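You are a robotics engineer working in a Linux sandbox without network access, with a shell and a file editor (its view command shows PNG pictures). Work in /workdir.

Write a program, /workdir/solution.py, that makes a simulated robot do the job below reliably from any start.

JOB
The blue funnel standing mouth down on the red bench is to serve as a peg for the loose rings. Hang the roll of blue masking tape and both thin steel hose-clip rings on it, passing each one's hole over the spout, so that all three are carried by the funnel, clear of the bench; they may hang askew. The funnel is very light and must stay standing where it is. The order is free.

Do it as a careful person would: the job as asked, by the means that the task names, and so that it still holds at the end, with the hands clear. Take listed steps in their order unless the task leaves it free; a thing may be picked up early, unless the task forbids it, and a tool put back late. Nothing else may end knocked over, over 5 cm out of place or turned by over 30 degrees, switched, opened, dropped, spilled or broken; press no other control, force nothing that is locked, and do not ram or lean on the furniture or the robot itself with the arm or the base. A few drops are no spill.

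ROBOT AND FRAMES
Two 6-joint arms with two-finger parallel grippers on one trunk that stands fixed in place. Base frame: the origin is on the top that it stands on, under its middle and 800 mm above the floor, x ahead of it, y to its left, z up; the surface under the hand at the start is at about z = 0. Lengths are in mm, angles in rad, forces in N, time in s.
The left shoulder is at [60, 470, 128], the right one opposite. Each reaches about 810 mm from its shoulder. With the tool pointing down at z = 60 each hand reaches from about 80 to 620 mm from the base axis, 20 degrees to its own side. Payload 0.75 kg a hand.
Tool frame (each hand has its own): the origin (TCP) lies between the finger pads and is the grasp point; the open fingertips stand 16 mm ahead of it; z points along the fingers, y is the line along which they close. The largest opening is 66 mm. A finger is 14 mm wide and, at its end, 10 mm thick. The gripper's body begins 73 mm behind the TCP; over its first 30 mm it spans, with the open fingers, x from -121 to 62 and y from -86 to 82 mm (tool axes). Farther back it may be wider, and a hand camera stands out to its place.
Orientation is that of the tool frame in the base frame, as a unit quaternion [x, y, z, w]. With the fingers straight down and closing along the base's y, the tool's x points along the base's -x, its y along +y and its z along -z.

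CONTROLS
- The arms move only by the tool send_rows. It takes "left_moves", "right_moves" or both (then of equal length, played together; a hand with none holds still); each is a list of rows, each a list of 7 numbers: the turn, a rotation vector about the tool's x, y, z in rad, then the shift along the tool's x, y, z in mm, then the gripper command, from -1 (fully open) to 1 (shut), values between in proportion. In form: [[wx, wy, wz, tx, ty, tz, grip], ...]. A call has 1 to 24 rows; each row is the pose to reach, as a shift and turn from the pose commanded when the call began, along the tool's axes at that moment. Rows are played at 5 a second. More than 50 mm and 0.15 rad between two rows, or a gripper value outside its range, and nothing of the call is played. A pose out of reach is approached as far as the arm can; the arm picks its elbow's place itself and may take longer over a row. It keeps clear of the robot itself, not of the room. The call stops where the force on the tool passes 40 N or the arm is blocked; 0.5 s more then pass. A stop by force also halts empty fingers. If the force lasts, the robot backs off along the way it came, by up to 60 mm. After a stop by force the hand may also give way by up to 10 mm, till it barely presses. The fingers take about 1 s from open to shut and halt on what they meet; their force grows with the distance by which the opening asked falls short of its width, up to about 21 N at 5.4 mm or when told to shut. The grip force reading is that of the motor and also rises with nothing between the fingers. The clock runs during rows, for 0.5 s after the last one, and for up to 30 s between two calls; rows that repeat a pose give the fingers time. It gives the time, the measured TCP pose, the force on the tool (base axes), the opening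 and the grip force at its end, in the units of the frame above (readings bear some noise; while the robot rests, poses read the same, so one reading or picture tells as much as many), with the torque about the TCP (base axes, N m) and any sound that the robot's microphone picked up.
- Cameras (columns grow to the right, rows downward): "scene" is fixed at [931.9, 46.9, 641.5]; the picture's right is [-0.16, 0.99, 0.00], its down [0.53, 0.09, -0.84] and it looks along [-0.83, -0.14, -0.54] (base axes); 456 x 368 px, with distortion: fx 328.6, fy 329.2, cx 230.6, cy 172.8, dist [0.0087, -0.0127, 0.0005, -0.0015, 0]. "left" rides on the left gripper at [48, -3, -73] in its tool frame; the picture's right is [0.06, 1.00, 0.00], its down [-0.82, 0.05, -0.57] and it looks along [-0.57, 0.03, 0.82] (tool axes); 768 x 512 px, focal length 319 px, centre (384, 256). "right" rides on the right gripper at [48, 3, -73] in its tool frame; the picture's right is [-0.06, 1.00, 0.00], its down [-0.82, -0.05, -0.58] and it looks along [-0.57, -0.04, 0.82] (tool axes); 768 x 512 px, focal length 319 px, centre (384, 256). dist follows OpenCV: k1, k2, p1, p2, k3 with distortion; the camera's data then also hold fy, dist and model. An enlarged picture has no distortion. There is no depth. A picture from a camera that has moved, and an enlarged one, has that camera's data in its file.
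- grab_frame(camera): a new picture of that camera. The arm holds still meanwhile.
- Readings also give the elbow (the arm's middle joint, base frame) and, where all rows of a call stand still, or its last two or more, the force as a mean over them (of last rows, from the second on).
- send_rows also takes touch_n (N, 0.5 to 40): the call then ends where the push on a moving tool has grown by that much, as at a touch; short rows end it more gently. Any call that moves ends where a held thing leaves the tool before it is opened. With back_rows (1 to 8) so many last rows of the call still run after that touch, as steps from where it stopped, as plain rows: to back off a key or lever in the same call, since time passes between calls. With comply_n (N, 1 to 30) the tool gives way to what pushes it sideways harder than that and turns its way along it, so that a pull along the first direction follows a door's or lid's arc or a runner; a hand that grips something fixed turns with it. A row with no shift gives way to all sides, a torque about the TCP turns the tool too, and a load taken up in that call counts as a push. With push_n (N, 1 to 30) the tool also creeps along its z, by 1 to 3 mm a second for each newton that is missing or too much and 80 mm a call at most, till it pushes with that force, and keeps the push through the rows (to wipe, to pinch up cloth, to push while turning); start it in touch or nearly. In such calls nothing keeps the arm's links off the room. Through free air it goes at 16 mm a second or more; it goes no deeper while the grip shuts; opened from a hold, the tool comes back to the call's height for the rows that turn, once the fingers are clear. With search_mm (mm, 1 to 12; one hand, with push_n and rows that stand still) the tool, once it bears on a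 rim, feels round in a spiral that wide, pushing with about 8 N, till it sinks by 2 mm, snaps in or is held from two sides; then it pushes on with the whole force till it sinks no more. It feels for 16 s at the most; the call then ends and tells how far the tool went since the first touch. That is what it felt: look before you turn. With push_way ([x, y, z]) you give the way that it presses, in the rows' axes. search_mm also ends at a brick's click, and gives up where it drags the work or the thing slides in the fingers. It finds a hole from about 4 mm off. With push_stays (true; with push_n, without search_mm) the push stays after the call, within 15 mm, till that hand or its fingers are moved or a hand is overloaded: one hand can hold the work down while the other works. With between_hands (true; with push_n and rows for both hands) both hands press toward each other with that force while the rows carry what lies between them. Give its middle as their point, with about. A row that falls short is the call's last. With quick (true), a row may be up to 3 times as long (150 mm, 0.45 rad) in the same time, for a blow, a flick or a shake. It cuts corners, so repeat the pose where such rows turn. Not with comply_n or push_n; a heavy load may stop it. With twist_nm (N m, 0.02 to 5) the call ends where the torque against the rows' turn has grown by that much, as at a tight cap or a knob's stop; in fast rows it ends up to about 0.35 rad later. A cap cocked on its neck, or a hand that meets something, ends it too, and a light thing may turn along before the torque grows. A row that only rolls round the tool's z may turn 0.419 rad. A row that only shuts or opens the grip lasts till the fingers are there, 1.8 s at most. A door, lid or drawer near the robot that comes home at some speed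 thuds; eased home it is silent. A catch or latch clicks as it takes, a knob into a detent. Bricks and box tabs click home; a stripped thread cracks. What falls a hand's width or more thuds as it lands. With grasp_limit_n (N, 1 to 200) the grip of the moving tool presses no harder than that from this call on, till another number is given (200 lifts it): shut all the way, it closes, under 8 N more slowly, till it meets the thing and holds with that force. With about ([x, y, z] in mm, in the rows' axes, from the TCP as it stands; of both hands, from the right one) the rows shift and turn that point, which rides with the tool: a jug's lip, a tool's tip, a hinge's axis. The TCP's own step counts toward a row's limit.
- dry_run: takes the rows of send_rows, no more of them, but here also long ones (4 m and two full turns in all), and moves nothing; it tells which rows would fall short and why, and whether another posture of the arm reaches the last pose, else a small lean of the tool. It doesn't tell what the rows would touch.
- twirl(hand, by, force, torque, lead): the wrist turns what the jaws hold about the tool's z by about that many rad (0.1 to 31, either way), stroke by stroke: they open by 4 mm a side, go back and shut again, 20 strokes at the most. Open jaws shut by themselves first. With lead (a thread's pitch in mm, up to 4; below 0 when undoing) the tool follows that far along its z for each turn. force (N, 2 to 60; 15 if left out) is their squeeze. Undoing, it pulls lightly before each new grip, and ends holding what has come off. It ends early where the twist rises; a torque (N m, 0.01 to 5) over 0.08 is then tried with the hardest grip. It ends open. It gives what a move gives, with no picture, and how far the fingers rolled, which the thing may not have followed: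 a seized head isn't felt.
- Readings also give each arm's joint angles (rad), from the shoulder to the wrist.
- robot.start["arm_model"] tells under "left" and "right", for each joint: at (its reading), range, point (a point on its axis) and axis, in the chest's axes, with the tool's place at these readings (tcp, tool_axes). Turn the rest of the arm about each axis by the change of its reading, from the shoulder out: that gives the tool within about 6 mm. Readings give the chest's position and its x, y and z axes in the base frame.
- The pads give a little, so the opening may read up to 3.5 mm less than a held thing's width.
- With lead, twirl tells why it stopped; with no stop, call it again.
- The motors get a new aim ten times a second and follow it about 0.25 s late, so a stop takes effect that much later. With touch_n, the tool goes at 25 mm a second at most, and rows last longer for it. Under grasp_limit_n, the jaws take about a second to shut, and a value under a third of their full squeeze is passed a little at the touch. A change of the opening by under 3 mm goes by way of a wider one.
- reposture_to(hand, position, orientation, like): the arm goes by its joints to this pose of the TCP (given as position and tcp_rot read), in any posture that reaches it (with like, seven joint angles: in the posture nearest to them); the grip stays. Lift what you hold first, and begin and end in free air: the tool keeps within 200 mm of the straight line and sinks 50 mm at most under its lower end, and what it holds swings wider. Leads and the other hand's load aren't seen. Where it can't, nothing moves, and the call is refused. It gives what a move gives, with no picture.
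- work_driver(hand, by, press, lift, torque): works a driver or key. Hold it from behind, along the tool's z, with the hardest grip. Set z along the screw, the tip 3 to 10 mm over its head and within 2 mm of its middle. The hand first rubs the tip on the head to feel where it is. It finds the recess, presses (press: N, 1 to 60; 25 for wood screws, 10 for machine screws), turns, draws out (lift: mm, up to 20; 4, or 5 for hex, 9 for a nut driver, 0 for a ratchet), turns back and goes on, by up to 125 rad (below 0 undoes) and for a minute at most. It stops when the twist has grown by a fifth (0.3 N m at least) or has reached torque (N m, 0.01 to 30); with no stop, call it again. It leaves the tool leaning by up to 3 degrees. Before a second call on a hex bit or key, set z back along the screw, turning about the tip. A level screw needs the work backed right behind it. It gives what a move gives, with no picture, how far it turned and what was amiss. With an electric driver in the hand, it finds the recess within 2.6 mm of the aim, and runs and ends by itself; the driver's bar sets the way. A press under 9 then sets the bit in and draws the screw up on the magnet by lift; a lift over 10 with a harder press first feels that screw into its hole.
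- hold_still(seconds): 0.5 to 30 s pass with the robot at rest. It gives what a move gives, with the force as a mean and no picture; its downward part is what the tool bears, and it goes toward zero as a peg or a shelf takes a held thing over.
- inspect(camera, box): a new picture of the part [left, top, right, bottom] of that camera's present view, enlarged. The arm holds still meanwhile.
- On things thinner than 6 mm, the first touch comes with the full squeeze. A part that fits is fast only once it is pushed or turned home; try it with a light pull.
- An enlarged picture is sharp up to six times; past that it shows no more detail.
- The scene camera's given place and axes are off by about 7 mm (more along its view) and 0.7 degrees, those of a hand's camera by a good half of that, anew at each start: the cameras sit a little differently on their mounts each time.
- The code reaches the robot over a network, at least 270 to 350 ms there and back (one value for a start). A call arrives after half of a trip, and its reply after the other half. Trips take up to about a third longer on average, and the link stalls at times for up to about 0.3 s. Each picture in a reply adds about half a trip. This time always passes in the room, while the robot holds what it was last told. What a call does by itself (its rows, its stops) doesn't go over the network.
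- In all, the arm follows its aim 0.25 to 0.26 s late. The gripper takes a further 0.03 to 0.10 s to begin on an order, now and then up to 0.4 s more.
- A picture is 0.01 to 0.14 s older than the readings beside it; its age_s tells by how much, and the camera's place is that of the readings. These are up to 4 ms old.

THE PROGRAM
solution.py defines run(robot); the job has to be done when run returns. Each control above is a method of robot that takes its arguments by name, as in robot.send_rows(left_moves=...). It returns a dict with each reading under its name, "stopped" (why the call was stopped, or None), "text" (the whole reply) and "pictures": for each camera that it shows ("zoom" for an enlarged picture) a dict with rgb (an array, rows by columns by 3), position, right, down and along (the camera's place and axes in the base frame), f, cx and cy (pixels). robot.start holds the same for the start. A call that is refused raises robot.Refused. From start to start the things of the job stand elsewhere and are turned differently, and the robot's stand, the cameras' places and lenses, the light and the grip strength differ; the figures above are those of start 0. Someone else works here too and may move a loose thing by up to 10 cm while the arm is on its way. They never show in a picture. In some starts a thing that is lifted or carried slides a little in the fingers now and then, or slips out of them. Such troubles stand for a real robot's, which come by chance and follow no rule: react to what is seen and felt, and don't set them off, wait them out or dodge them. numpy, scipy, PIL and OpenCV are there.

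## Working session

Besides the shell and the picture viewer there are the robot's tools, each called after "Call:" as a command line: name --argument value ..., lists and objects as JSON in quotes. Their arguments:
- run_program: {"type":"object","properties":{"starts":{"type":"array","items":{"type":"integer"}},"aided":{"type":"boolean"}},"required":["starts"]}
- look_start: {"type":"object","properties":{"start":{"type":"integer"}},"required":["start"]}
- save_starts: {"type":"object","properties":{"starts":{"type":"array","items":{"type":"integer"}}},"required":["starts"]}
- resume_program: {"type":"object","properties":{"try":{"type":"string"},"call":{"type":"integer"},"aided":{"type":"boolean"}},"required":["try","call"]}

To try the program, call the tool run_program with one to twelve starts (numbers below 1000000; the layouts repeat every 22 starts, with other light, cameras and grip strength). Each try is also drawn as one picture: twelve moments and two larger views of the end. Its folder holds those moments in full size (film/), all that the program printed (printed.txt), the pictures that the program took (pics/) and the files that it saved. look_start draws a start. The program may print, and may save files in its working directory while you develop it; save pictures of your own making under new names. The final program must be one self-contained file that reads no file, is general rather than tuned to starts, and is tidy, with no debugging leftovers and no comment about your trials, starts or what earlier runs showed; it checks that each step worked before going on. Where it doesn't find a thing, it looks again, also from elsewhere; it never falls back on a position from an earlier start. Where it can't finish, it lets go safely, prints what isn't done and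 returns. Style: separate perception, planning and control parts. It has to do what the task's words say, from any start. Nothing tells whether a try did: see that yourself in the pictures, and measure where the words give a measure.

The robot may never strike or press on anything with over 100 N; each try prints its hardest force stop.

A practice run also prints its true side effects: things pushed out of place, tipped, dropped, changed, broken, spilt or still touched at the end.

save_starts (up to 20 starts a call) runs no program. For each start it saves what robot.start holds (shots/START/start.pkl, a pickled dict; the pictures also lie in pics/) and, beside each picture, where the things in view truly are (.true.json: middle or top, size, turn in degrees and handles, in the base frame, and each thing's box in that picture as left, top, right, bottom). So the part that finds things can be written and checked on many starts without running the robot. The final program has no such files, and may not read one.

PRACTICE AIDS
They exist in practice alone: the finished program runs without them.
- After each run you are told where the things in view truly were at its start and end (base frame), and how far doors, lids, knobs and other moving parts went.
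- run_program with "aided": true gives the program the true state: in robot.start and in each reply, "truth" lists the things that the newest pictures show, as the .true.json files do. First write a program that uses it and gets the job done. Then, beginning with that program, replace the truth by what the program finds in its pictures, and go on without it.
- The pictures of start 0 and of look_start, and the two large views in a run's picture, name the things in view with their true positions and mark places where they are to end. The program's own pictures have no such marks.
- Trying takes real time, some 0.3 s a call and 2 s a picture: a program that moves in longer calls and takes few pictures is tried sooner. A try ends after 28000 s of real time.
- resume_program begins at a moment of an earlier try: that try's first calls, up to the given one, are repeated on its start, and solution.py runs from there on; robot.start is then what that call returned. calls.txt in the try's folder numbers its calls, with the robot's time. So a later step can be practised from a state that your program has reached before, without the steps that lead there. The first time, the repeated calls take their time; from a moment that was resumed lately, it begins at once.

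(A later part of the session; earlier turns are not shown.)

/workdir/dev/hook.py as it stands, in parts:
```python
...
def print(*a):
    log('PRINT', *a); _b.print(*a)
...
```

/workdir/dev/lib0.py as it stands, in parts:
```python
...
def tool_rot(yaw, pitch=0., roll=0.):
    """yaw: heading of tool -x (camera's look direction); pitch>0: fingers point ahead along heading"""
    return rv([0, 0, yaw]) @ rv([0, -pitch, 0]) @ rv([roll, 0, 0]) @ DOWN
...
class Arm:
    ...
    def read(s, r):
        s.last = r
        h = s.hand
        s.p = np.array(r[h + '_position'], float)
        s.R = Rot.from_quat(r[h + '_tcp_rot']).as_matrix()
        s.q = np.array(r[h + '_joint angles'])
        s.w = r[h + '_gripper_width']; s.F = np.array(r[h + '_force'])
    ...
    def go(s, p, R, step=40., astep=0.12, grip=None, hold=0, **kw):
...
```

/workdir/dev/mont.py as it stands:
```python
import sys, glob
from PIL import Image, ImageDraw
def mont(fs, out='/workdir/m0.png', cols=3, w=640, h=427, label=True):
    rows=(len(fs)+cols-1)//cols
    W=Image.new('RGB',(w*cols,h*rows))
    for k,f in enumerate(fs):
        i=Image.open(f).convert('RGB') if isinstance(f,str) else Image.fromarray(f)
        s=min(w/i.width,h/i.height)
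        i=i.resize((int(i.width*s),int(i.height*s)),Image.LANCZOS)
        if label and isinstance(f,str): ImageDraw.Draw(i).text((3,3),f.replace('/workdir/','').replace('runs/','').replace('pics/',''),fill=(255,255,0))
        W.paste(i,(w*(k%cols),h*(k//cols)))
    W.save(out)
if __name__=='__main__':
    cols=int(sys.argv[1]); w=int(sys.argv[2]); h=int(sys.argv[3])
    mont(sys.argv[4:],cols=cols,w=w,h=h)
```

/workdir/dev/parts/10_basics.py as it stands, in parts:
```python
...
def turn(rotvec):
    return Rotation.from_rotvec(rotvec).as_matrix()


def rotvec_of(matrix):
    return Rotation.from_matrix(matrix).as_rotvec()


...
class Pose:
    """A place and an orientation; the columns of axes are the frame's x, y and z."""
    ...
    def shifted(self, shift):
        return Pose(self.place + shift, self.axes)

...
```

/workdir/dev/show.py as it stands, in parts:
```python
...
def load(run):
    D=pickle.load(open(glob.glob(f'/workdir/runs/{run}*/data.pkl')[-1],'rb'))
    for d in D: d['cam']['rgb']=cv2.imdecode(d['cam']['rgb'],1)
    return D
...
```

View /workdir/m0.png

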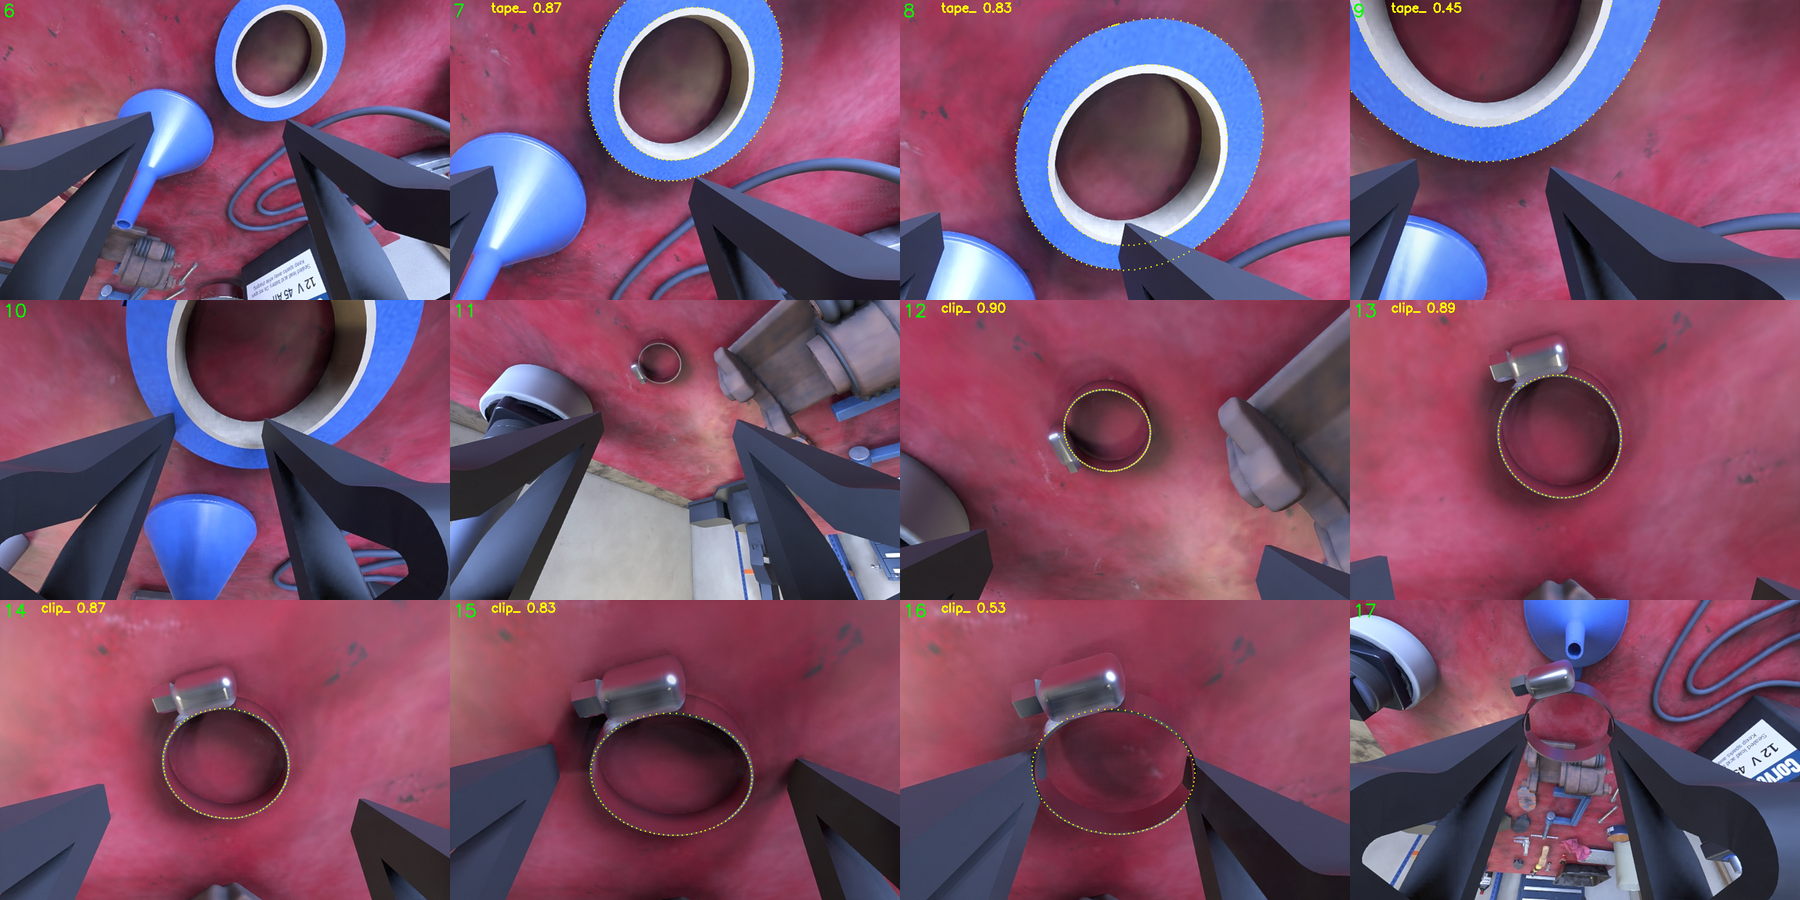

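```bash
cd /workdir; awk '/look 15/,/look 33/' runs/010_start0/log.txt | cut -c1-150; cd dev; python3 show.py 010_start0 18-32,50-54
```

```text
  #42 look 15 zoom
     fit clip s=0.83 at [134.6 -62.2  -4.7] tilt [2.8 1.5] | in tool [ 5.5 -0.8 18.5] [-11.4   0.4]
  #43 rows l n=3 d=[0. 0. 0.] t=110.6 p=[137.7 -61.   14.3] w=39.3 F=[0. 8. 5.] 
      truth hose clip [139. -52.   6.] t0 [ 66. 296.   6.] t0
  #44 rows l n=6 d=[ -5.3  -1.3 -29.5] t=112.7 p=[137.1 -54.8  20.1] w=39.3 F=[-1.  4. -7.] 
      truth hose clip [139. -45.  12.] t2 [ 66. 296.   6.] t0
  #45 look 16 zoom
     fit clip s=0.53 at [134.  -53.2   1.8] tilt [ 2.5 -1.8] | in tool [ 6.7 -0.4 17.7] [-11.4  -0.3]
< pick  cpu 3.8
> hang left hose clip 
  #46 rows l n=20 d=[   2.9  156.8 -181.1] t=118.4 p=[214.1  87.7 203. ] w=39.3 F=[  6. -16.   5.] 
      truth hose clip [219. 102. 192.] t1 [ 66. 296.   6.] t0
  #47 look 17 
  #48 look 18 zoom
     fit clip s=0.40 at [213.2  90.  184. ] tilt [-0.1  1.3] | in tool [ 6.7 -0.3 17.8] [-11.2  -0.3]
  #49 look 19 zoom
     fit spout s=0.88 at [211.5  99.2 121.5] tilt [ 1.9 -9.1] | in tool [29.2  0.7 76.8] [-21.3  -0.8]
  #50 rows l n=7 d=[17.   0.6 35.8] t=122.6 p=[212.2  96.9 167.3] w=39.3 F=[  5. -13.   5.] 
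      truth hose clip [217. 111. 156.] t0 [ 66. 296.   6.] t0
  #51 rows l n=2 d=[0.  0.2 3.1] t=123.8 p=[212.3  97.  166.5] w=39.3 F=[  4. -10.   4.] 
      truth hose clip [217. 111. 155.] t0 [ 66. 296.   6.] t0
  #52 rows l n=2 d=[-0.2  0.   2.4] t=125.1 p=[212.3  98.5 165.9] w=39.3 F=[-2.  8. -4.] 
      truth hose clip [217. 113. 155.] t1 [ 66. 296.   6.] t0
  #53 look 20 
  #54 look 21 zoom
     fit clip s=0.47 at [211.8 101.6 147.6] tilt [-0.6 -0.6] | in tool [ 7.  -0.3 17.4] [-11.8  -0.5]
  #55 look 22 zoom
     fit spout s=0.33 at [209.6 109.  133.3] tilt [-1.   2.7] | in tool [17.5 -0.9 30. ] [-8.6 -0. ]
  #56 rows l n=6 d=[ 4.3 -0.9 32. ] t=129.0 p=[213.2  94.4 140.1] w=39.3 F=[ 1. -1.  6.] 
      truth hose clip [217. 108. 129.] t1 [ 66. 296.   6.] t0
  #57 rows l n=2 d=[ 3.  -0.2  5.7] t=130.3 p=[211.3  95.7 134.4] w=39.3 F=[-0.  0.  4.] 
      truth hose clip [215. 109. 123.] t0 [ 66. 296.   6.] t0
      truth hose clip [215. 110. 123.] t0 [ 66. 296.   6.] t0
  #58 look 23 
      truth hose clip [215. 110. 123.] t1 [ 66. 296.   6.] t0
  #59 look 24 zoom
     fit clip s=0.48 at [210.5  98.4 115.1] tilt [-0.3 -0.4] | in tool [ 6.9 -0.3 17.5] [-11.7  -0.4]
  #60 look 25 zoom
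     fit spout s=0.88 at [214.   97.6 114.1] tilt [  3.1 -12.7] | in tool [ 5.4  2.9 18.5] [-23.9   0.2]
     fit spout s=0.72 at [211.2 102.3 108. ] tilt [  3.5 -11.1] | in tool [11.7  1.2 23.5] [-22.6   1. ]
  #61 rows l n=7 d=[ 5.2  3.3 34. ] t=134.4 p=[215.3  94.2 100.2] w=39.3 F=[ 0. -4.  7.] 
      truth hose clip [219. 108.  89.] t1 [ 66. 296.   6.] t0
  #62 look 26 
  #63 look 27 zoom
     fit clip s=0.31 at [214.5  98.   81.7] tilt [-0.5 -1.1] | in tool [ 7.3 -0.4 17. ] [-12.4  -0.7]
  #64 look 28 zoom
     fit spout s=0.97 at [216.6  87.3 108.9] tilt [  5.1 -18.2] | in tool [-8.9 -0.8 -7.8] [-29.3   0.8]
     fit spout s=0.35 at [206.8 124.9 106.4] tilt [-0.2 -3.8] | in tool [ 29.7  -1.6 -13.1] [-15.  -1.]
  #65 rows l n=7 d=[-3.9 -0.4 35.1] t=138.6 p=[219.7  82.7  76.4] w=39.3 F=[ 1.  3. 18.] 
      truth funnel [227.  84.  63.] t0
      truth hose clip [223.  96.  66.] t5 [ 66. 296.   6.] t0
  #66 rows l n=3 d=[ 3.8 -1.5  9.9] t=140.0 p=[219.9  81.8  74.9] w=39.4 F=[ 0.  2. 27.] 
      truth hose clip [223.  95.  67.] t7 [ 66. 296.   6.] t0
  #67 rows l n=3 d=[ 4.4 -1.5  8.2] t=141.4 p=[219.9  81.3  74.2] w=39.4 F=[ 1.  7. 33.] 
      truth hose clip [223.  95.  67.] t8 [ 66. 296.   6.] t0
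  #68 look 29 
  #69 rows l n=3 d=[0. 0. 0.] t=144.0 p=[220.4  81.4  74.7] w=49.4 F=[-1.  3. -2.] 
    TEXT ['time: 144.0', "left hand out of reach, approached as far as the arm can: row 1 (row 1: the arm can't take that pose from this posture; shor
      truth hose clip [220. 103.  65.] t21 [ 66. 296.   6.] t0
  #70 look 30 
  #71 rows l n=13 d=[  -0.   -0. -110.] t=147.9 p=[204.1 115.1 136.7] w=49.5 F=[-1. -1. -9.] 
      truth funnel [218. 100.  63.] t0
      truth hose clip [211. 119.  65.] t20 [ 66. 296.   6.] t0
  #72 rows l n=3 d=[0. 0. 0.] t=149.6 p=[205.1 115.2 138.1] w=65.5 F=[ 2. -2. -8.] 
  #73 look 31 
  #74 look 32 zoom
< hang  cpu 2.3
> pick left hose clip 
> choose_grasp left hose clip 
< choose_grasp Grasp(yaw=np.float64(-2.541092421010469), pitch=-0.2, side=0.0) cpu 0.7
  #76 rows l n=24 d=[ 178.2 -142.5  -45.3] t=157.2 p=[ 23.6 258.7 156.2] w=65.5 F=[-1. -1.  7.] 
  #77 rows l n=2 d=[-3.7 -2.1 30.1] t=158.5 p=[ 24.3 259.8 125.2] w=65.5 F=[-2. -2.  8.] 
  #78 look 33 
```

View /workdir/m0.png

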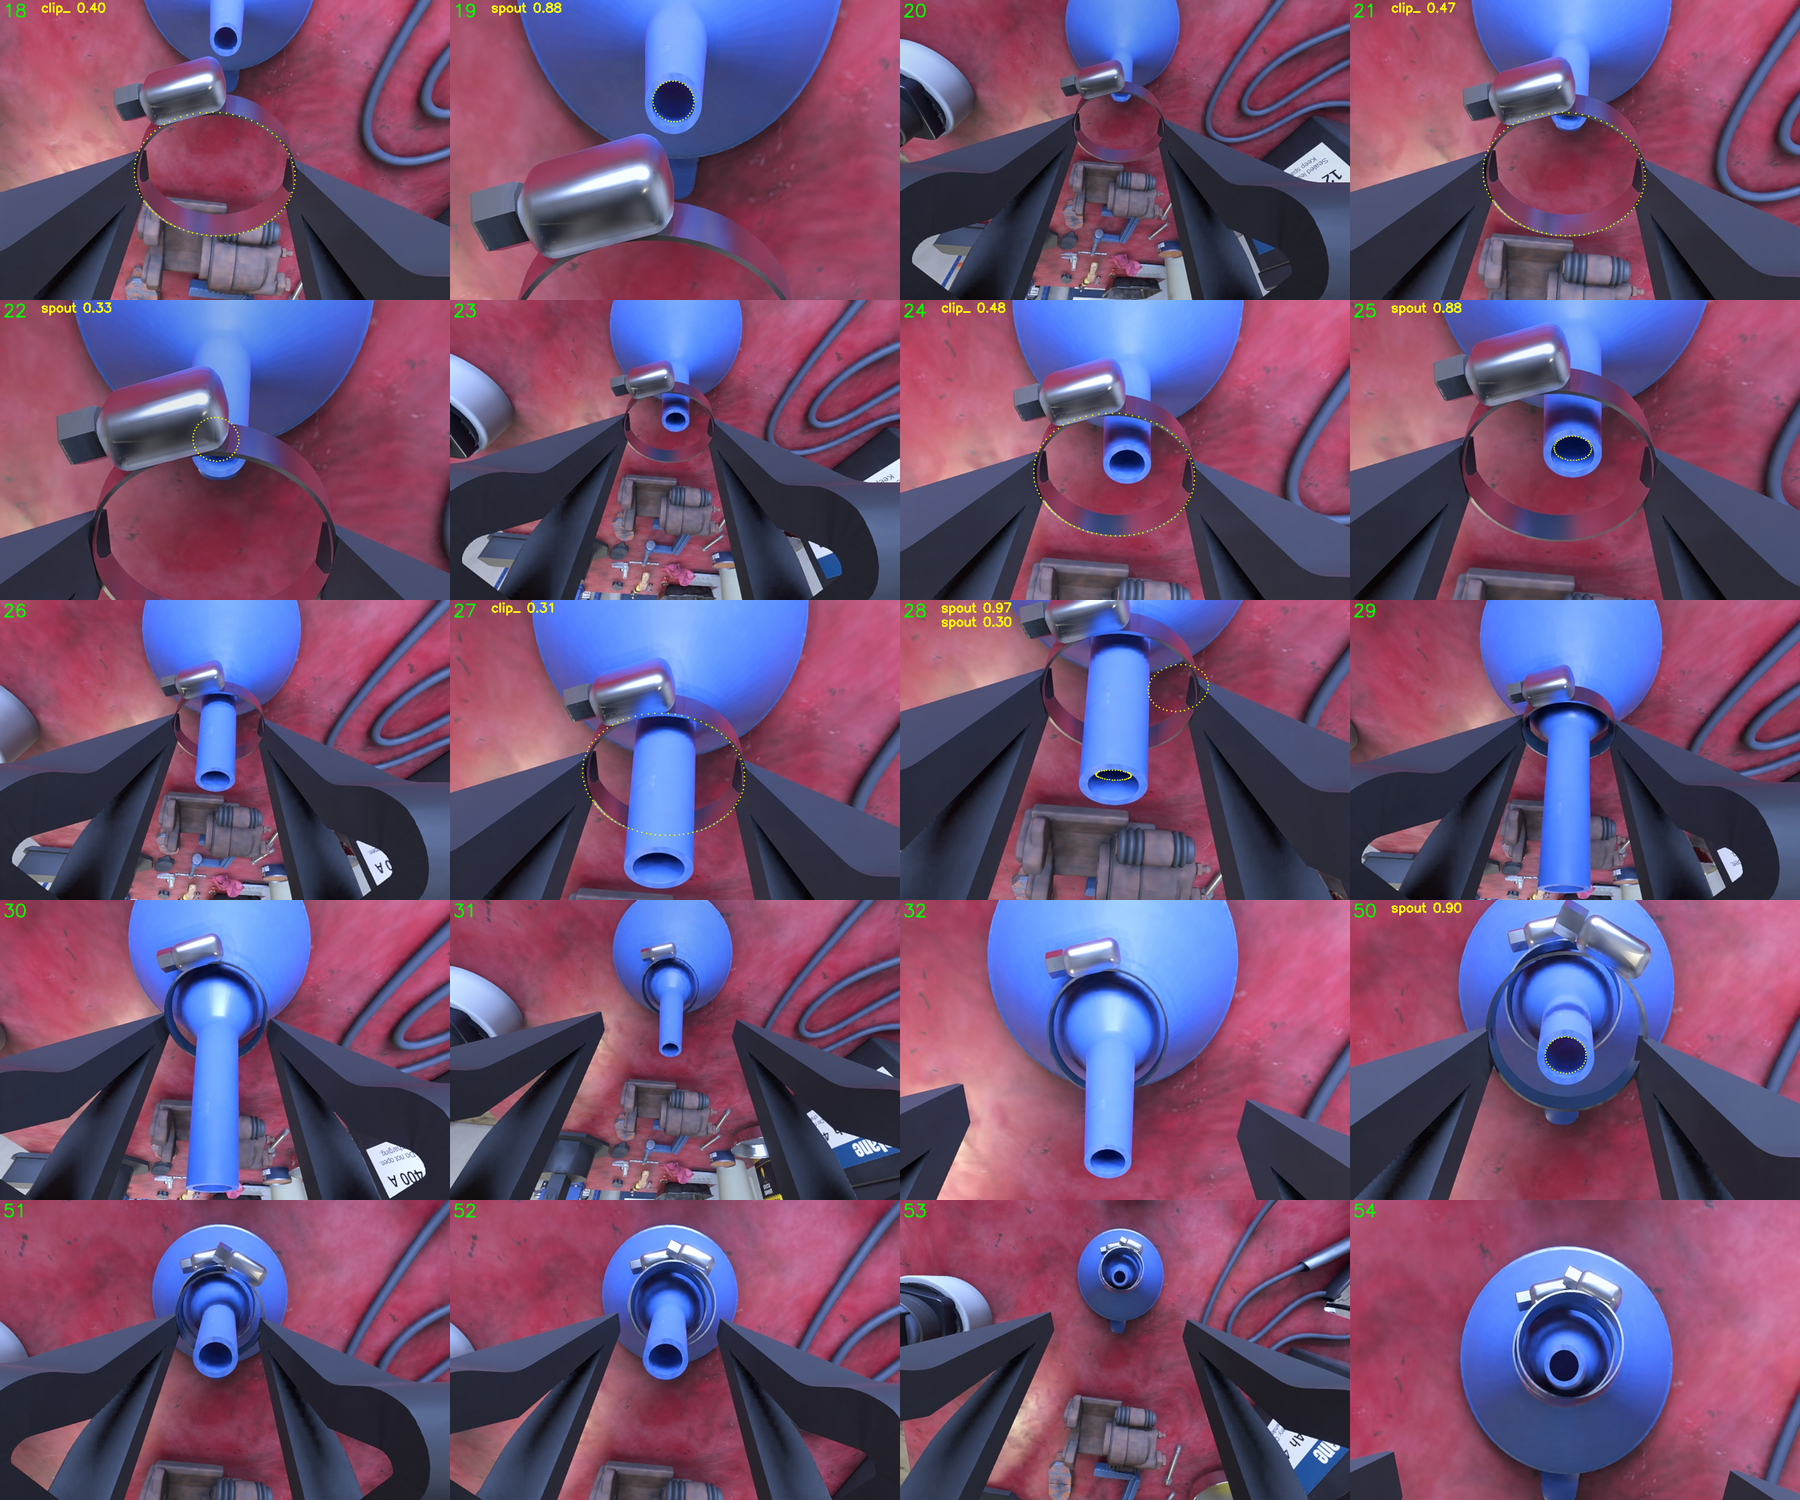

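```bash
cd /workdir/dev; cat > e5.py <<'E'
def run(robot):
    L = Arm(robot, 'left')
    data=[]
    def rec(tag,r): data.append(dict(tag=tag,cp=L.cp.copy(),cR=L.cR.copy(),p=L.p,R=L.R,q=L.q,t=r['time'],F=L.F))
    for r,a in ((470,-1.15),(270,-1.0)):
        P=SH*[1,1,0]+[r*np.cos(a),r*np.sin(a),200]; R=tool_rot(a)
        rec('go',L.go(P,R,step=25))
        for k in range(3):
            x=robot.hold_still(seconds=1.0); L.read(x); rec('hold',x)
        h=np.array([np.cos(a),np.sin(a),0]); s=np.array([-h[1],h[0],0]); z=np.array([0,0,1.])
        for way in (z,h,s):
            for d in (4,8,12,16,20,30,26,22,18,14,10,5,0):
                rec('step',L.go(P+way*d,R,step=25))
            x=robot.hold_still(seconds=2.0); L.read(x); rec('hold',x)
    pickle.dump((robot.start['arm_model']['left'],robot.start['chest position'],data), open('data.pkl', 'wb'))
E
cat lib0.py e5.py > ../solution.py
```

```text
(no output)
```

Call:
run_program --starts '[0,4]'

```text
start 0: the program crashed; ended at 0 s after 0 calls; force stops 0; side effects: none; picture: runs/011_start0/film.png
truly, at the start (base frame, mm): masking tape middle [270.0, 250.0, 13.0], turned -90.0 degrees; funnel middle [221.0, 102.0, 63.0], turned -78.0 degrees; hose clip middle [139.0, -53.0, 6.0], turned -114.0 degrees; hose clip middle [66.0, 296.0, 6.0], turned 86.0 degrees; C-clamp screw middle [278.0, -477.0, 13.0], turned to 0.0 degrees (shut 0.0, open 16920.0); tin of brake grease middle [515.0, -430.0, 15.0], turned -80.0 degrees; pink shop rag middle [404.0, -605.0, 14.0]; caliper guide pin middle [435.0, -329.0, 7.0], turned -99.0 degrees; measuring jug middle [605.0, -525.0, 73.0], turned -20.0 degrees; C-clamp foot middle [274.0, -371.0, 13.0], slid to 0.0 (shut 0.0, open 118.0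); blue C-clamp middle [307.0, -318.0, 13.0], turned -88.0 degrees; lid middle [650.0, -385.0, 216.0], turned -82.0 degrees; black worn brake pad middle [195.0, -480.0, 5.0], turned -97.0 degrees; spray button middle [441.0, 523.0, 214.0], slid to -0.0 (shut 0.0, open 3.0); brake fluid bottle middle [650.0, -385.0, 112.0], turned -82.0 degrees; old dirty brake caliper right sleeve middle [285.0, 379.0, 35.0], slid to 0.0 (shut 0.0, open 58.0)
truly, at the end (base frame, mm): masking tape middle [270.0, 250.0, 13.0], turned -90.0 degrees; funnel middle [221.0, 102.0, 63.0], turned -78.0 degrees; hose clip middle [139.0, -53.0, 6.0], turned -114.0 degrees; hose clip middle [66.0, 296.0, 6.0], turned 86.0 degrees; C-clamp screw middle [278.0, -477.0, 13.0], turned to 0.0 degrees (shut 0.0, open 16920.0); tin of brake grease middle [515.0, -430.0, 15.0], turned -80.0 degrees; pink shop rag middle [404.0, -605.0, 14.0]; caliper guide pin middle [435.0, -329.0, 7.0], turned -99.0 degrees; measuring jug middle [605.0, -525.0, 73.0], turned -20.0 degrees; C-clamp foot middle [274.0, -371.0, 13.0], slid to 0.0 (shut 0.0, open 118.0); blue C-clamp middle [307.0, -318.0, 13.0], turned -88.0 degrees; lid middle [650.0, -385.0, 216.0], turned -82.0 degrees; black worn brake pad middle [195.0, -480.0, 5.0], turned -97.0 degrees; spray button middle [441.0, 523.0, 214.0], slid to -0.0 (shut 0.0, open 3.0); brake fluid bottle middle [650.0, -385.0, 112.0], turned -82.0 degrees; old dirty brake caliper right sleeve middle [285.0, 379.0, 35.0], slid to 0.0 (shut 0.0, open 58.0)
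truly, parts that move: C-clamp screw turns from 0 (shut) to 16920 (open) degrees: 0 at the start, 0 to 0 on the way, 0 at the end; C-clamp foot slides from 0 (shut) to 118 (open) mm: 0 at the start, 0 to 0 on the way, 0 at the end; spray button slides from 0 (shut) to 3 (open) mm: -0 at the start, -0 to -0 on the way, -0 at the end; old dirty brake caliper right sleeve slides from 0 (shut) to 58 (open) mm: 0 at the start, 0 to 0 on the way, 0 at the end
Traceback (most recent call last):
  File "solution.py", line 60, in run
    P=SH*[1,1,0]+[r*np.cos(a),r*np.sin(a),200]; R=tool_rot(a)
      ^^
NameError: name 'SH' is not defined

start 4: the program crashed; ended at 0 s after 0 calls; force stops 0; side effects: none; picture: runs/011_start4/film.png
truly, at the start (base frame, mm): masking tape middle [241.0, 275.0, 13.0], turned -1.0 degrees; funnel middle [226.0, 85.0, 63.0], turned 15.0 degrees; hose clip middle [124.0, -68.0, 6.0], turned -133.0 degrees; hose clip middle [73.0, 254.0, 6.0], turned 54.0 degrees; spray button middle [441.0, 523.0, 214.0], slid to -0.0 (shut 0.0, open 3.0); brake cleaner can middle [441.0, 523.0, 103.0], turned -160.0 degrees; C-clamp screw middle [278.0, -477.0, 13.0], turned to 0.0 degrees (shut 0.0, open 16920.0); tin of brake grease middle [515.0, -430.0, 15.0], turned -80.0 degrees; clean new outer brake pad middle [442.0, 407.0, 41.0], turned -110.0 degrees; pink shop rag middle [404.0, -605.0, 14.0]; clean new inner brake pad middle [486.0, 391.0, 41.0], turned -110.0 degrees; caliper guide pin middle [435.0, -329.0, 7.0], turned -99.0 degrees; red charger clamp middle [643.0, 352.0, 235.0], turned 25.0 degrees; measuring jug middle [605.0, -525.0, 73.0], turned -20.0 degrees; red clamp lever middle [640.0, 351.0, 208.0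], turned to 5.7 degrees (shut 0.0, open 24.0); blue C-clamp middle [307.0, -318.0, 13.0], turned -88.0 degrees
truly, at the end (base frame, mm): masking tape middle [241.0, 275.0, 13.0], turned -1.0 degrees; funnel middle [226.0, 85.0, 63.0], turned 15.0 degrees; hose clip middle [124.0, -68.0, 6.0], turned -133.0 degrees; hose clip middle [73.0, 254.0, 6.0], turned 54.0 degrees; spray button middle [441.0, 523.0, 214.0], slid to -0.0 (shut 0.0, open 3.0); brake cleaner can middle [441.0, 523.0, 103.0], turned -160.0 degrees; C-clamp screw middle [278.0, -477.0, 13.0], turned to 0.0 degrees (shut 0.0, open 16920.0); tin of brake grease middle [515.0, -430.0, 15.0], turned -80.0 degrees; clean new outer brake pad middle [442.0, 407.0, 41.0], turned -110.0 degrees; pink shop rag middle [404.0, -605.0, 14.0]; clean new inner brake pad middle [486.0, 391.0, 41.0], turned -110.0 degrees; caliper guide pin middle [435.0, -329.0, 7.0], turned -99.0 degrees; red charger clamp middle [643.0, 352.0, 235.0], turned 25.0 degrees; measuring jug middle [605.0, -525.0, 73.0], turned -20.0 degrees; red clamp lever middle [640.0, 351.0, 208.0], turned to 5.7 degrees (shut 0.0, open 24.0); blue C-clamp middle [307.0, -318.0, 13.0], turned -88.0 degrees
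truly, parts that move: spray button slides from 0 (shut) to 3 (open) mm: -0 at the start, -0 to -0 on the way, -0 at the end; C-clamp screw turns from 0 (shut) to 16920 (open) degrees: 0 at the start, 0 to 0 on the way, 0 at the end; red clamp lever turns from 0 (shut) to 24 (open) degrees: 5.7 at the start, 5.7 to 5.7 on the way, 5.7 at the end
Traceback (most recent call last):
  File "solution.py", line 60, in run
    P=SH*[1,1,0]+[r*np.cos(a),r*np.sin(a),200]; R=tool_rot(a)
      ^^
NameError: name 'SH' is not defined
```

```bash
cd /workdir/dev; echo "SH = np.array([60, 470, 128.])" >> lib0.py; cat lib0.py e5.py > ../solution.py; python3 -m pyflakes ../solution.py 2>&1 | head -3
```

```text
python3.13: No module named pyflakes
```

Call:
run_program --starts '[0,4]' --aided true

```text
start 0: the program ran to its end; ended at 116 s after 92 calls; force stops 0; side effects: none; picture: runs/012_start0/film.png
truly, at the start (base frame, mm): masking tape middle [270.0, 250.0, 13.0], turned -90.0 degrees; funnel middle [221.0, 102.0, 63.0], turned -78.0 degrees; hose clip middle [139.0, -53.0, 6.0], turned -114.0 degrees; hose clip middle [66.0, 296.0, 6.0], turned 86.0 degrees; C-clamp screw middle [278.0, -477.0, 13.0], turned to 0.0 degrees (shut 0.0, open 16920.0); tin of brake grease middle [515.0, -430.0, 15.0], turned -80.0 degrees; pink shop rag middle [404.0, -605.0, 14.0]; caliper guide pin middle [435.0, -329.0, 7.0], turned -99.0 degrees; measuring jug middle [605.0, -525.0, 73.0], turned -20.0 degrees; C-clamp foot middle [274.0, -371.0, 13.0], slid to 0.0 (shut 0.0, open 118.0); blue C-clamp middle [307.0, -318.0, 13.0], turned -88.0 degrees; lid middle [650.0, -385.0, 216.0], turned -82.0 degrees; black worn brake pad middle [195.0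, -480.0, 5.0], turned -97.0 degrees; spray button middle [441.0, 523.0, 214.0], slid to -0.0 (shut 0.0, open 3.0); brake fluid bottle middle [650.0, -385.0, 112.0], turned -82.0 degrees; old dirty brake caliper right sleeve middle [285.0, 379.0, 35.0], slid to 0.0 (shut 0.0, open 58.0)
truly, at the end (base frame, mm): masking tape middle [270.0, 250.0, 13.0], turned -90.0 degrees; funnel middle [221.0, 102.0, 63.0], turned -78.0 degrees; hose clip middle [139.0, -53.0, 6.0], turned -114.0 degrees; hose clip middle [66.0, 296.0, 6.0], turned 86.0 degrees; old dirty brake caliper right sleeve middle [285.0, 379.0, 35.0], slid to 0.0 (shut 0.0, open 58.0); C-clamp screw middle [278.0, -477.0, 13.0], turned to 0.0 degrees (shut 0.0, open 16920.0); tin of brake grease middle [515.0, -430.0, 15.0], turned -80.0 degrees; pink shop rag middle [404.0, -605.0, 14.0]; caliper guide pin middle [435.0, -329.0, 7.0], turned -99.0 degrees; old dirty brake caliper piston middle [263.0, 429.0, 37.0], slid to 8.4 (shut 0.0, open 16.0); measuring jug middle [605.0, -525.0, 73.0], turned -20.0 degrees; C-clamp foot middle [274.0, -371.0, 13.0], slid to 0.0 (shut 0.0, open 118.0); old dirty brake caliper bleed screw middle [333.0, 402.0, 39.0], turned to 0.0 degrees (shut 0.0, open 90.0); old dirty brake caliper middle [264.0, 429.0, 36.0], turned -94.0 degrees; blue C-clamp middle [307.0, -318.0, 13.0], turned -88.0 degrees; lid middle [650.0, -385.0, 216.0], turned -82.0 degrees
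truly, parts that move: C-clamp screw turns from 0 (shut) to 16920 (open) degrees: 0 at the start, 0 to 0 on the way, 0 at the end; C-clamp foot slides from 0 (shut) to 118 (open) mm: 0 at the start, 0 to 0 on the way, 0 at the end; spray button slides from 0 (shut) to 3 (open) mm: -0 at the start, -0 to -0 on the way, -0 at the end; old dirty brake caliper right sleeve slides from 0 (shut) to 58 (open) mm: 0 at the start, 0 to 0 on the way, 0 at the end; old dirty brake caliper piston slides from 0 (shut) to 16 (open) mm: 8.4 at the start, 8.4 to 8.4 on the way, 8.4 at the end; old dirty brake caliper bleed screw turns from 0 (shut) to 90 (open) degrees: 0 at the start, 0 to 0 on the way, 0 at the end

start 4: the program ran to its end; ended at 116 s after 92 calls; force stops 0; side effects: none; picture: runs/012_start4/film.png
truly, at the start (base frame, mm): masking tape middle [241.0, 275.0, 13.0], turned -1.0 degrees; funnel middle [226.0, 85.0, 63.0], turned 15.0 degrees; hose clip middle [124.0, -68.0, 6.0], turned -133.0 degrees; hose clip middle [73.0, 254.0, 6.0], turned 54.0 degrees; spray button middle [441.0, 523.0, 214.0], slid to -0.0 (shut 0.0, open 3.0); brake cleaner can middle [441.0, 523.0, 103.0], turned -160.0 degrees; C-clamp screw middle [278.0, -477.0, 13.0], turned to 0.0 degrees (shut 0.0, open 16920.0); tin of brake grease middle [515.0, -430.0, 15.0], turned -80.0 degrees; clean new outer brake pad middle [442.0, 407.0, 41.0], turned -110.0 degrees; pink shop rag middle [404.0, -605.0, 14.0]; clean new inner brake pad middle [486.0, 391.0, 41.0], turned -110.0 degrees; caliper guide pin middle [435.0, -329.0, 7.0], turned -99.0 degrees; red charger clamp middle [643.0, 352.0, 235.0], turned 25.0 degrees; measuring jug middle [605.0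, -525.0, 73.0], turned -20.0 degrees; red clamp lever middle [640.0, 351.0, 208.0], turned to 5.7 degrees (shut 0.0, open 24.0); blue C-clamp middle [307.0, -318.0, 13.0], turned -88.0 degrees
truly, at the end (base frame, mm): masking tape middle [241.0, 275.0, 13.0], turned -1.0 degrees; funnel middle [226.0, 85.0, 63.0], turned 15.0 degrees; hose clip middle [124.0, -68.0, 6.0], turned -133.0 degrees; hose clip middle [73.0, 254.0, 6.0], turned 54.0 degrees; C-clamp screw middle [278.0, -477.0, 13.0], turned to 0.0 degrees (shut 0.0, open 16920.0); tin of brake grease middle [515.0, -430.0, 15.0], turned -80.0 degrees; pink shop rag middle [404.0, -605.0, 14.0]; caliper guide pin middle [435.0, -329.0, 7.0], turned -99.0 degrees; measuring jug middle [605.0, -525.0, 73.0], turned -20.0 degrees; blue C-clamp middle [307.0, -318.0, 13.0], turned -88.0 degrees; old dirty brake caliper middle [264.0, 429.0, 36.0], turned -94.0 degrees; lid middle [650.0, -385.0, 216.0], turned -82.0 degrees; black worn brake pad middle [195.0, -480.0, 5.0], turned -97.0 degrees; brake fluid bottle middle [650.0, -385.0, 112.0], turned -82.0 degrees; rusty worn brake pad middle [200.0, -305.0, 5.0], turned -82.0 degrees; steel parts dish middle [530.0, -240.0, 21.0], turned -90.0 degrees
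truly, parts that move: spray button slides from 0 (shut) to 3 (open) mm: -0 at the start, -0 to -0 on the way, -0 at the end; C-clamp screw turns from 0 (shut) to 16920 (open) degrees: 0 at the start, 0 to 0 on the way, 0 at the end; red clamp lever turns from 0 (shut) to 24 (open) degrees: 5.7 at the start, 5.7 to 5.7 on the way, 5.7 at the end; old rusty brake caliper bleed screw turns from 0 (shut) to 90 (open) degrees: 0 at the start, 0 to 0 on the way, 0 at the end; old rusty brake caliper piston slides from 0 (shut) to 16 (open) mm: 8.4 at the start, 8.4 to 8.4 on the way, 8.4 at the end
```

```bash
cd /workdir/dev; cat > t6.py <<'E'
from common import *
import matplotlib; matplotlib.use('Agg')
E
python3 t6.py 2>&1 | tail -1; cat > t6.py <<'E'
from common import *
def fk(m,chest,q):
    T=Pose(np.zeros(3),np.eye(3))
    for a,at,p,ax in zip(q,m['at'],m['point'],m['axis']):
        R=turn(np.array(ax)*(a-at)); T=T@Pose(np.array(p)-R@np.array(p),R)
    return (T@Pose(np.array(m['tcp']),np.array(m['tool_axes']).T)).shifted(np.array(chest))
def ik(m,chest,P,q0):
    def res(q):
        T=fk(m,chest,q); return np.r_[T.place-P.place,200*rotvec_of(T.axes@P.axes.T),q[2]]
    return least_squares(res,q0).x
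if __name__=='__main__':
  for s in (0,4):
    m,chest,D=pickle.load(open(f'/workdir/runs/012_start{s}/data.pkl','rb'))
    for d in D[:46] if s==0 else D[46:78]:
        qc=ik(m,chest,Pose(d['cp'],d['cR']),d['q']); qm=ik(m,chest,Pose(d['p'],d['R']),d['q'])
        i=[0,1,3,4,5,6]
        print(d['tag'][0],d['cp'].round().astype(int),'err',(d['p']-d['cp']).round(1),'qc',((qc-D[0 if s==0 else 46]['q'])[i]*1e3).round().astype(int),'qerr',((qm-qc)[i]*1e3).round().astype(int))
E
python3 t6.py
```

```text
ModuleNotFoundError: No module named 'matplotlib'
g [252  41 200] err [ 0.2  3.1 -0.4] qc [  0   7 -11   7  -1 -11] qerr [ 0 -8 13 -7 -1 11]
h [252  41 200] err [ 0.3  2.1 -0.4] qc [  0   7 -11   7  -1 -11] qerr [ 0 -4  7 -7  1 10]
h [252  41 200] err [ 0.3  1.8 -0.2] qc [  0   7 -11   7  -1 -11] qerr [ 1 -3  5 -7  2 10]
h [252  41 200] err [0.3 1.6 0. ] qc [  0   7 -11   7  -1 -11] qerr [ 1 -2  3 -7  3 10]
s [252  41 204] err [ 0.   1.9 -1.3] qc [  0   8 -26   7  13 -11] qerr [ 1 -4 10 -7 -2 10]
s [252  41 208] err [ 0.1  1.3 -1.6] qc [  0   9 -42   7  27 -11] qerr [ 2 -2  8 -7 -2 10]
s [252  41 212] err [-0.4  1.1 -0.6] qc [  0  11 -58   7  41 -11] qerr [ 3 -3  7 -8 -1 12]
s [252  41 216] err [-0.6  1.5 -1.6] qc [  0  13 -74   7  56 -11] qerr [ 3 -3 10 -8 -2 12]
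s [252  41 220] err [ 0.1  0.6 -0.4] qc [  0  15 -91   7  71 -11] qerr [  3   1   0 -10   3  12]
s [252  41 230] err [-0.2  0.7 -0.8] qc [   0   22 -135    7  108  -11] qerr [  4   0   3 -10   1  12]
s [252  41 226] err [ 0.2 -0.3  3.1] qc [   0   19 -117    7   93  -11] qerr [  4   5 -18  -9  14  12]
s [252  41 222] err [ 0.4 -0.7  2.1] qc [   0   16 -100    7   78  -11] qerr [  4   6 -16  -9  11   9]
s [252  41 218] err [ 0.5 -1.2  1.5] qc [  0  14 -82   7  63 -11] qerr [  4  10 -21 -10  15   9]
s [252  41 214] err [ 0.5 -1.  -2.4] qc [  0  12 -66   7  49 -11] qerr [ 4 11 -9 -9  6  9]
s [252  41 210] err [ 0.9 -1.5 -1.1] qc [  0  10 -50   7  34 -11] qerr [  3  13 -17  -7  11   9]
s [252  41 205] err [ 0.8 -1.4 -4.5] qc [  0   8 -30   7  17 -11] qerr [  3  16 -10  -8   7   9]
s [252  41 200] err [ 0.8 -1.2 -5.6] qc [  0   7 -11   7  -1 -11] qerr [ 3 17 -9 -9  7  9]
h [252  41 200] err [ 0.7 -1.  -6.1] qc [  0   7 -11   7  -1 -11] qerr [ 3 16 -5 -9  4 10]
s [254  37 200] err [-0.3  1.5 -4. ] qc [  0  23 -37   7   9 -11] qerr [ 3  0 14 -9 -5  9]
s [255  34 200] err [-0.2  1.1 -2.6] qc [  0  40 -64   7  19 -11] qerr [ 3 -1 10 -8 -4  9]
s [257  30 200] err [ 0.   1.2 -2. ] qc [  0  58 -92   7  29 -11] qerr [ 3 -2 10 -9 -4  9]
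s [259  26 200] err [ 0.4  0.8 -2.3] qc [   0   75 -121    7   40  -11] qerr [ 3  0  8 -9 -4  8]
s [260  23 200] err [ 0.5  0.2 -1.9] qc [   0   93 -151    7   52  -11] qerr [ 2  4 -1 -8  2  8]
s [264  14 200] err [ 0.8  0.5 -2.1] qc [   0  142 -231    7   84  -11] qerr [ 2  3  2 -8  1  7]
s [263  17 200] err [ 1.6 -2.2 -4.8] qc [   0  122 -198    7   70  -11] qerr [  2  22 -21  -8  11   8]
s [261  21 200] err [  1.9  -2.8 -15.2] qc [   0  103 -166    7   58  -11] qerr [  2  41 -16  -9  10   8]
s [259  25 200] err [  1.7  -2.3 -15.3] qc [   0   84 -136    7   46  -11] qerr [  2  37 -10  -9   7   8]
s [258  28 200] err [  1.9  -2.7 -15.3] qc [   0   66 -106    7   34  -11] qerr [  2  40 -13  -9   8   8]
s [256  32 200] err [  1.9  -3.3 -13.9] qc [  0  49 -78   7  24 -11] qerr [  3  42 -21  -9  14   9]
s [254  36 200] err [  1.8  -2.7 -13.5] qc [  0  28 -44   7  11 -11] qerr [  3  39 -17  -9  12   9]
s [252  41 200] err [  1.4  -2.5 -13.2] qc [  0   7 -11   7  -1 -11] qerr [  3  37 -15  -9  12   9]
h [252  41 200] err [  1.1  -2.  -13.1] qc [  0   7 -11   7  -1 -11] qerr [  3  35 -11  -9  11   9]
s [256  43 200] err [ -0.   -2.4 -12.9] qc [ -8   7 -11   7  -1 -19] qerr [ 6 32 -8 -8  7  9]
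s [259  44 200] err [  0.3  -2.2 -12.7] qc [-17   7 -12   7  -1 -28] qerr [ 5 32 -8 -9  7  8]
s [263  46 200] err [ -0.   -2.3 -12.5] qc [-25   7 -12   7  -1 -36] qerr [ 6 32 -8 -9  8  9]
s [267  48 200] err [ -0.8  -2.3 -12.5] qc [-34   8 -13   7   0 -45] qerr [ 7 30 -6 -9  7 11]
s [270  49 200] err [ -0.7  -2.  -12.3] qc [-42   9 -14   7   0 -53] qerr [  8  28  -3 -10   4  11]
s [279  53 200] err [ -1.1  -1.4 -12. ] qc [-64  11 -17   7   1 -74] qerr [ 7 25  0 -8  4 13]
s [276  52 200] err [  2.4   0.1 -11.8] qc [-55  10 -16   7   1 -66] qerr [-1 25  0 -9  3  3]
s [272  50 200] err [  2.4  -0.2 -11.5] qc [-47   9 -15   7   0 -57] qerr [-1 26 -3 -9  5  3]
s [268  48 200] err [  2.5  -0.8 -11.2] qc [-38   8 -14   7   0 -49] qerr [  0  27  -5 -10   5   4]
s [265  47 200] err [  2.3  -0.9 -11.4] qc [-30   8 -13   7  -1 -41] qerr [ 0 27 -5 -9  4  4]
s [261  45 200] err [  1.7  -1.5 -11.3] qc [-21   7 -12   7  -1 -32] qerr [ 2 28 -7 -9  5  5]
s [257  43 200] err [  1.9  -1.5 -11.6] qc [-11   7 -11   7  -1 -21] qerr [ 1 29 -7 -9  5  5]
s [252  41 200] err [  2.1  -1.4 -11.2] qc [  0   7 -11   7  -1 -11] qerr [ 1 29 -8 -9  6  4]
h [252  41 200] err [  1.4  -1.7 -11.2] qc [  0   7 -11   7  -1 -11] qerr [ 2 29 -8 -9  6  6]
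g [206 243 200] err [ 2.  -3.1 -3.3] qc [ -9 -19   6  12   3 -10] qerr [  9  20  -7 -13  -3  12]
h [206 243 200] err [ 1.6 -1.6 -3.6] qc [ -9 -19   6  12   3 -10] qerr [  7  16  -3 -12  -2  10]
h [206 243 200] err [ 1.4 -1.2 -3.8] qc [ -9 -19   6  12   3 -10] qerr [  6  16  -2 -11  -1   9]
h [206 243 200] err [ 1.2 -1.1 -4.1] qc [ -9 -19   6  12   3 -10] qerr [  7  15   0 -11  -2   9]
s [206 243 204] err [-0.3  1.3 -8. ] qc [ -9 -20  -6  12  16 -10] qerr [  7  17  12 -12  -1  10]
s [206 243 208] err [-0.4  1.4 -7.5] qc [ -9 -22 -18  12  30 -10] qerr [  8  13  14 -12  -4  10]
s [206 243 212] err [-0.1  1.  -7.3] qc [ -9 -23 -31  12  43 -10] qerr [  7  14  12 -12  -3  10]
s [206 243 216] err [-0.6  0.7 -7.7] qc [ -9 -23 -43  12  57 -10] qerr [ 10  14  13 -12  -4   9]
s [206 243 220] err [-0.5  0.9 -8.1] qc [ -9 -24 -56  12  70 -10] qerr [  8  14  14 -11  -4   7]
s [206 243 230] err [ 0.1  0.6 -7.9] qc [ -9 -25 -89  12 104 -10] qerr [  7  15  13 -11  -3   6]
s [206 243 226] err [ 0.6 -0.4 -3.3] qc [ -9 -25 -75  12  90 -10] qerr [  7  16  -3 -12   8   6]
s [206 243 222] err [ 0.8 -1.5 -1.4] qc [ -9 -24 -62  12  77 -10] qerr [  9  13  -7 -12   5   8]
s [206 243 218] err [ 1.1 -1.6 -1.4] qc [ -9 -24 -50  12  64 -10] qerr [  9  14  -8 -12   5   8]
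s [206 243 214] err [ 0.7 -1.3 -0.7] qc [ -9 -23 -37  12  50 -10] qerr [  9  12  -9 -12   8   8]
s [206 243 210] err [ 0.9 -1.3 -0.9] qc [ -9 -22 -24  12  37 -10] qerr [  9  12  -8 -13   5   9]
s [206 243 205] err [ 1.  -1.5  0.4] qc [ -9 -21  -9  12  20 -10] qerr [ 10   9 -10 -13   6  12]
s [206 243 200] err [ 1.  -1.5  0.7] qc [ -9 -19   6  12   3 -10] qerr [  9   7  -9 -12   4  11]
h [206 243 200] err [ 0.6 -1.1  0. ] qc [ -9 -19   6  12   3 -10] qerr [  9   7  -6 -12   3  11]
s [208 239 200] err [-1.5  2.2 -0.1] qc [ -9  -6  -6  12   2 -10] qerr [  9  -6   6 -12   4  11]
s [210 236 200] err [-2.2  2.7 -1.7] qc [ -9   7 -18  12   1 -10] qerr [ 10  -6  12 -12   2  10]
s [212 233 200] err [-2.5  2.9 -1.3] qc [ -9  21 -30  12   0 -10] qerr [ 11  -7  11 -12   3  10]
s [215 229 200] err [-2.2  3.1 -1.6] qc [ -9  34 -43  12  -1 -10] qerr [  9  -7  12 -12   2   9]
s [217 226 200] err [-2.1  3.1 -1.3] qc [ -9  47 -56  12  -1 -10] qerr [  9  -7  12 -12   3  11]
s [222 218 200] err [-3.2  4.3 -1.5] qc [ -9  80 -88  12  -1 -10] qerr [  9 -13  18 -12   2  12]
s [220 221 200] err [-0.6  0.7 -1.8] qc [ -9  67 -75  12  -1 -10] qerr [  9   4   2 -13   3  12]
s [218 224 200] err [ 1.1 -1.4 -3.2] qc [ -9  54 -62  12  -1 -10] qerr [  8  16  -5 -13   3  11]
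s [216 228 200] err [ 1.  -1.8 -3. ] qc [ -9  40 -49  12  -1 -10] qerr [  8  16  -6 -11   2  10]
s [213 231 200] err [ 1.3 -1.8 -3.3] qc [ -9  27 -37  12   0 -10] qerr [  9  18  -6 -13   2   9]
s [211 234 200] err [ 1.5 -2.5 -2.6] qc [ -9  14 -24  12   0 -10] qerr [  9  18  -8 -12   2  11]
s [209 239 200] err [ 1.5 -2.1 -2.8] qc [ -9  -2  -9  12   1 -10] qerr [  8  17  -6 -12   1  11]
s [206 243 200] err [ 1.9 -3.3 -2.1] qc [ -9 -19   6  12   3 -10] qerr [ 10  18  -9 -12  -2  12]
h [206 243 200] err [ 1.4 -2.5 -2.4] qc [ -9 -19   6  12   3 -10] qerr [  9  16  -7 -11  -1  11]
```

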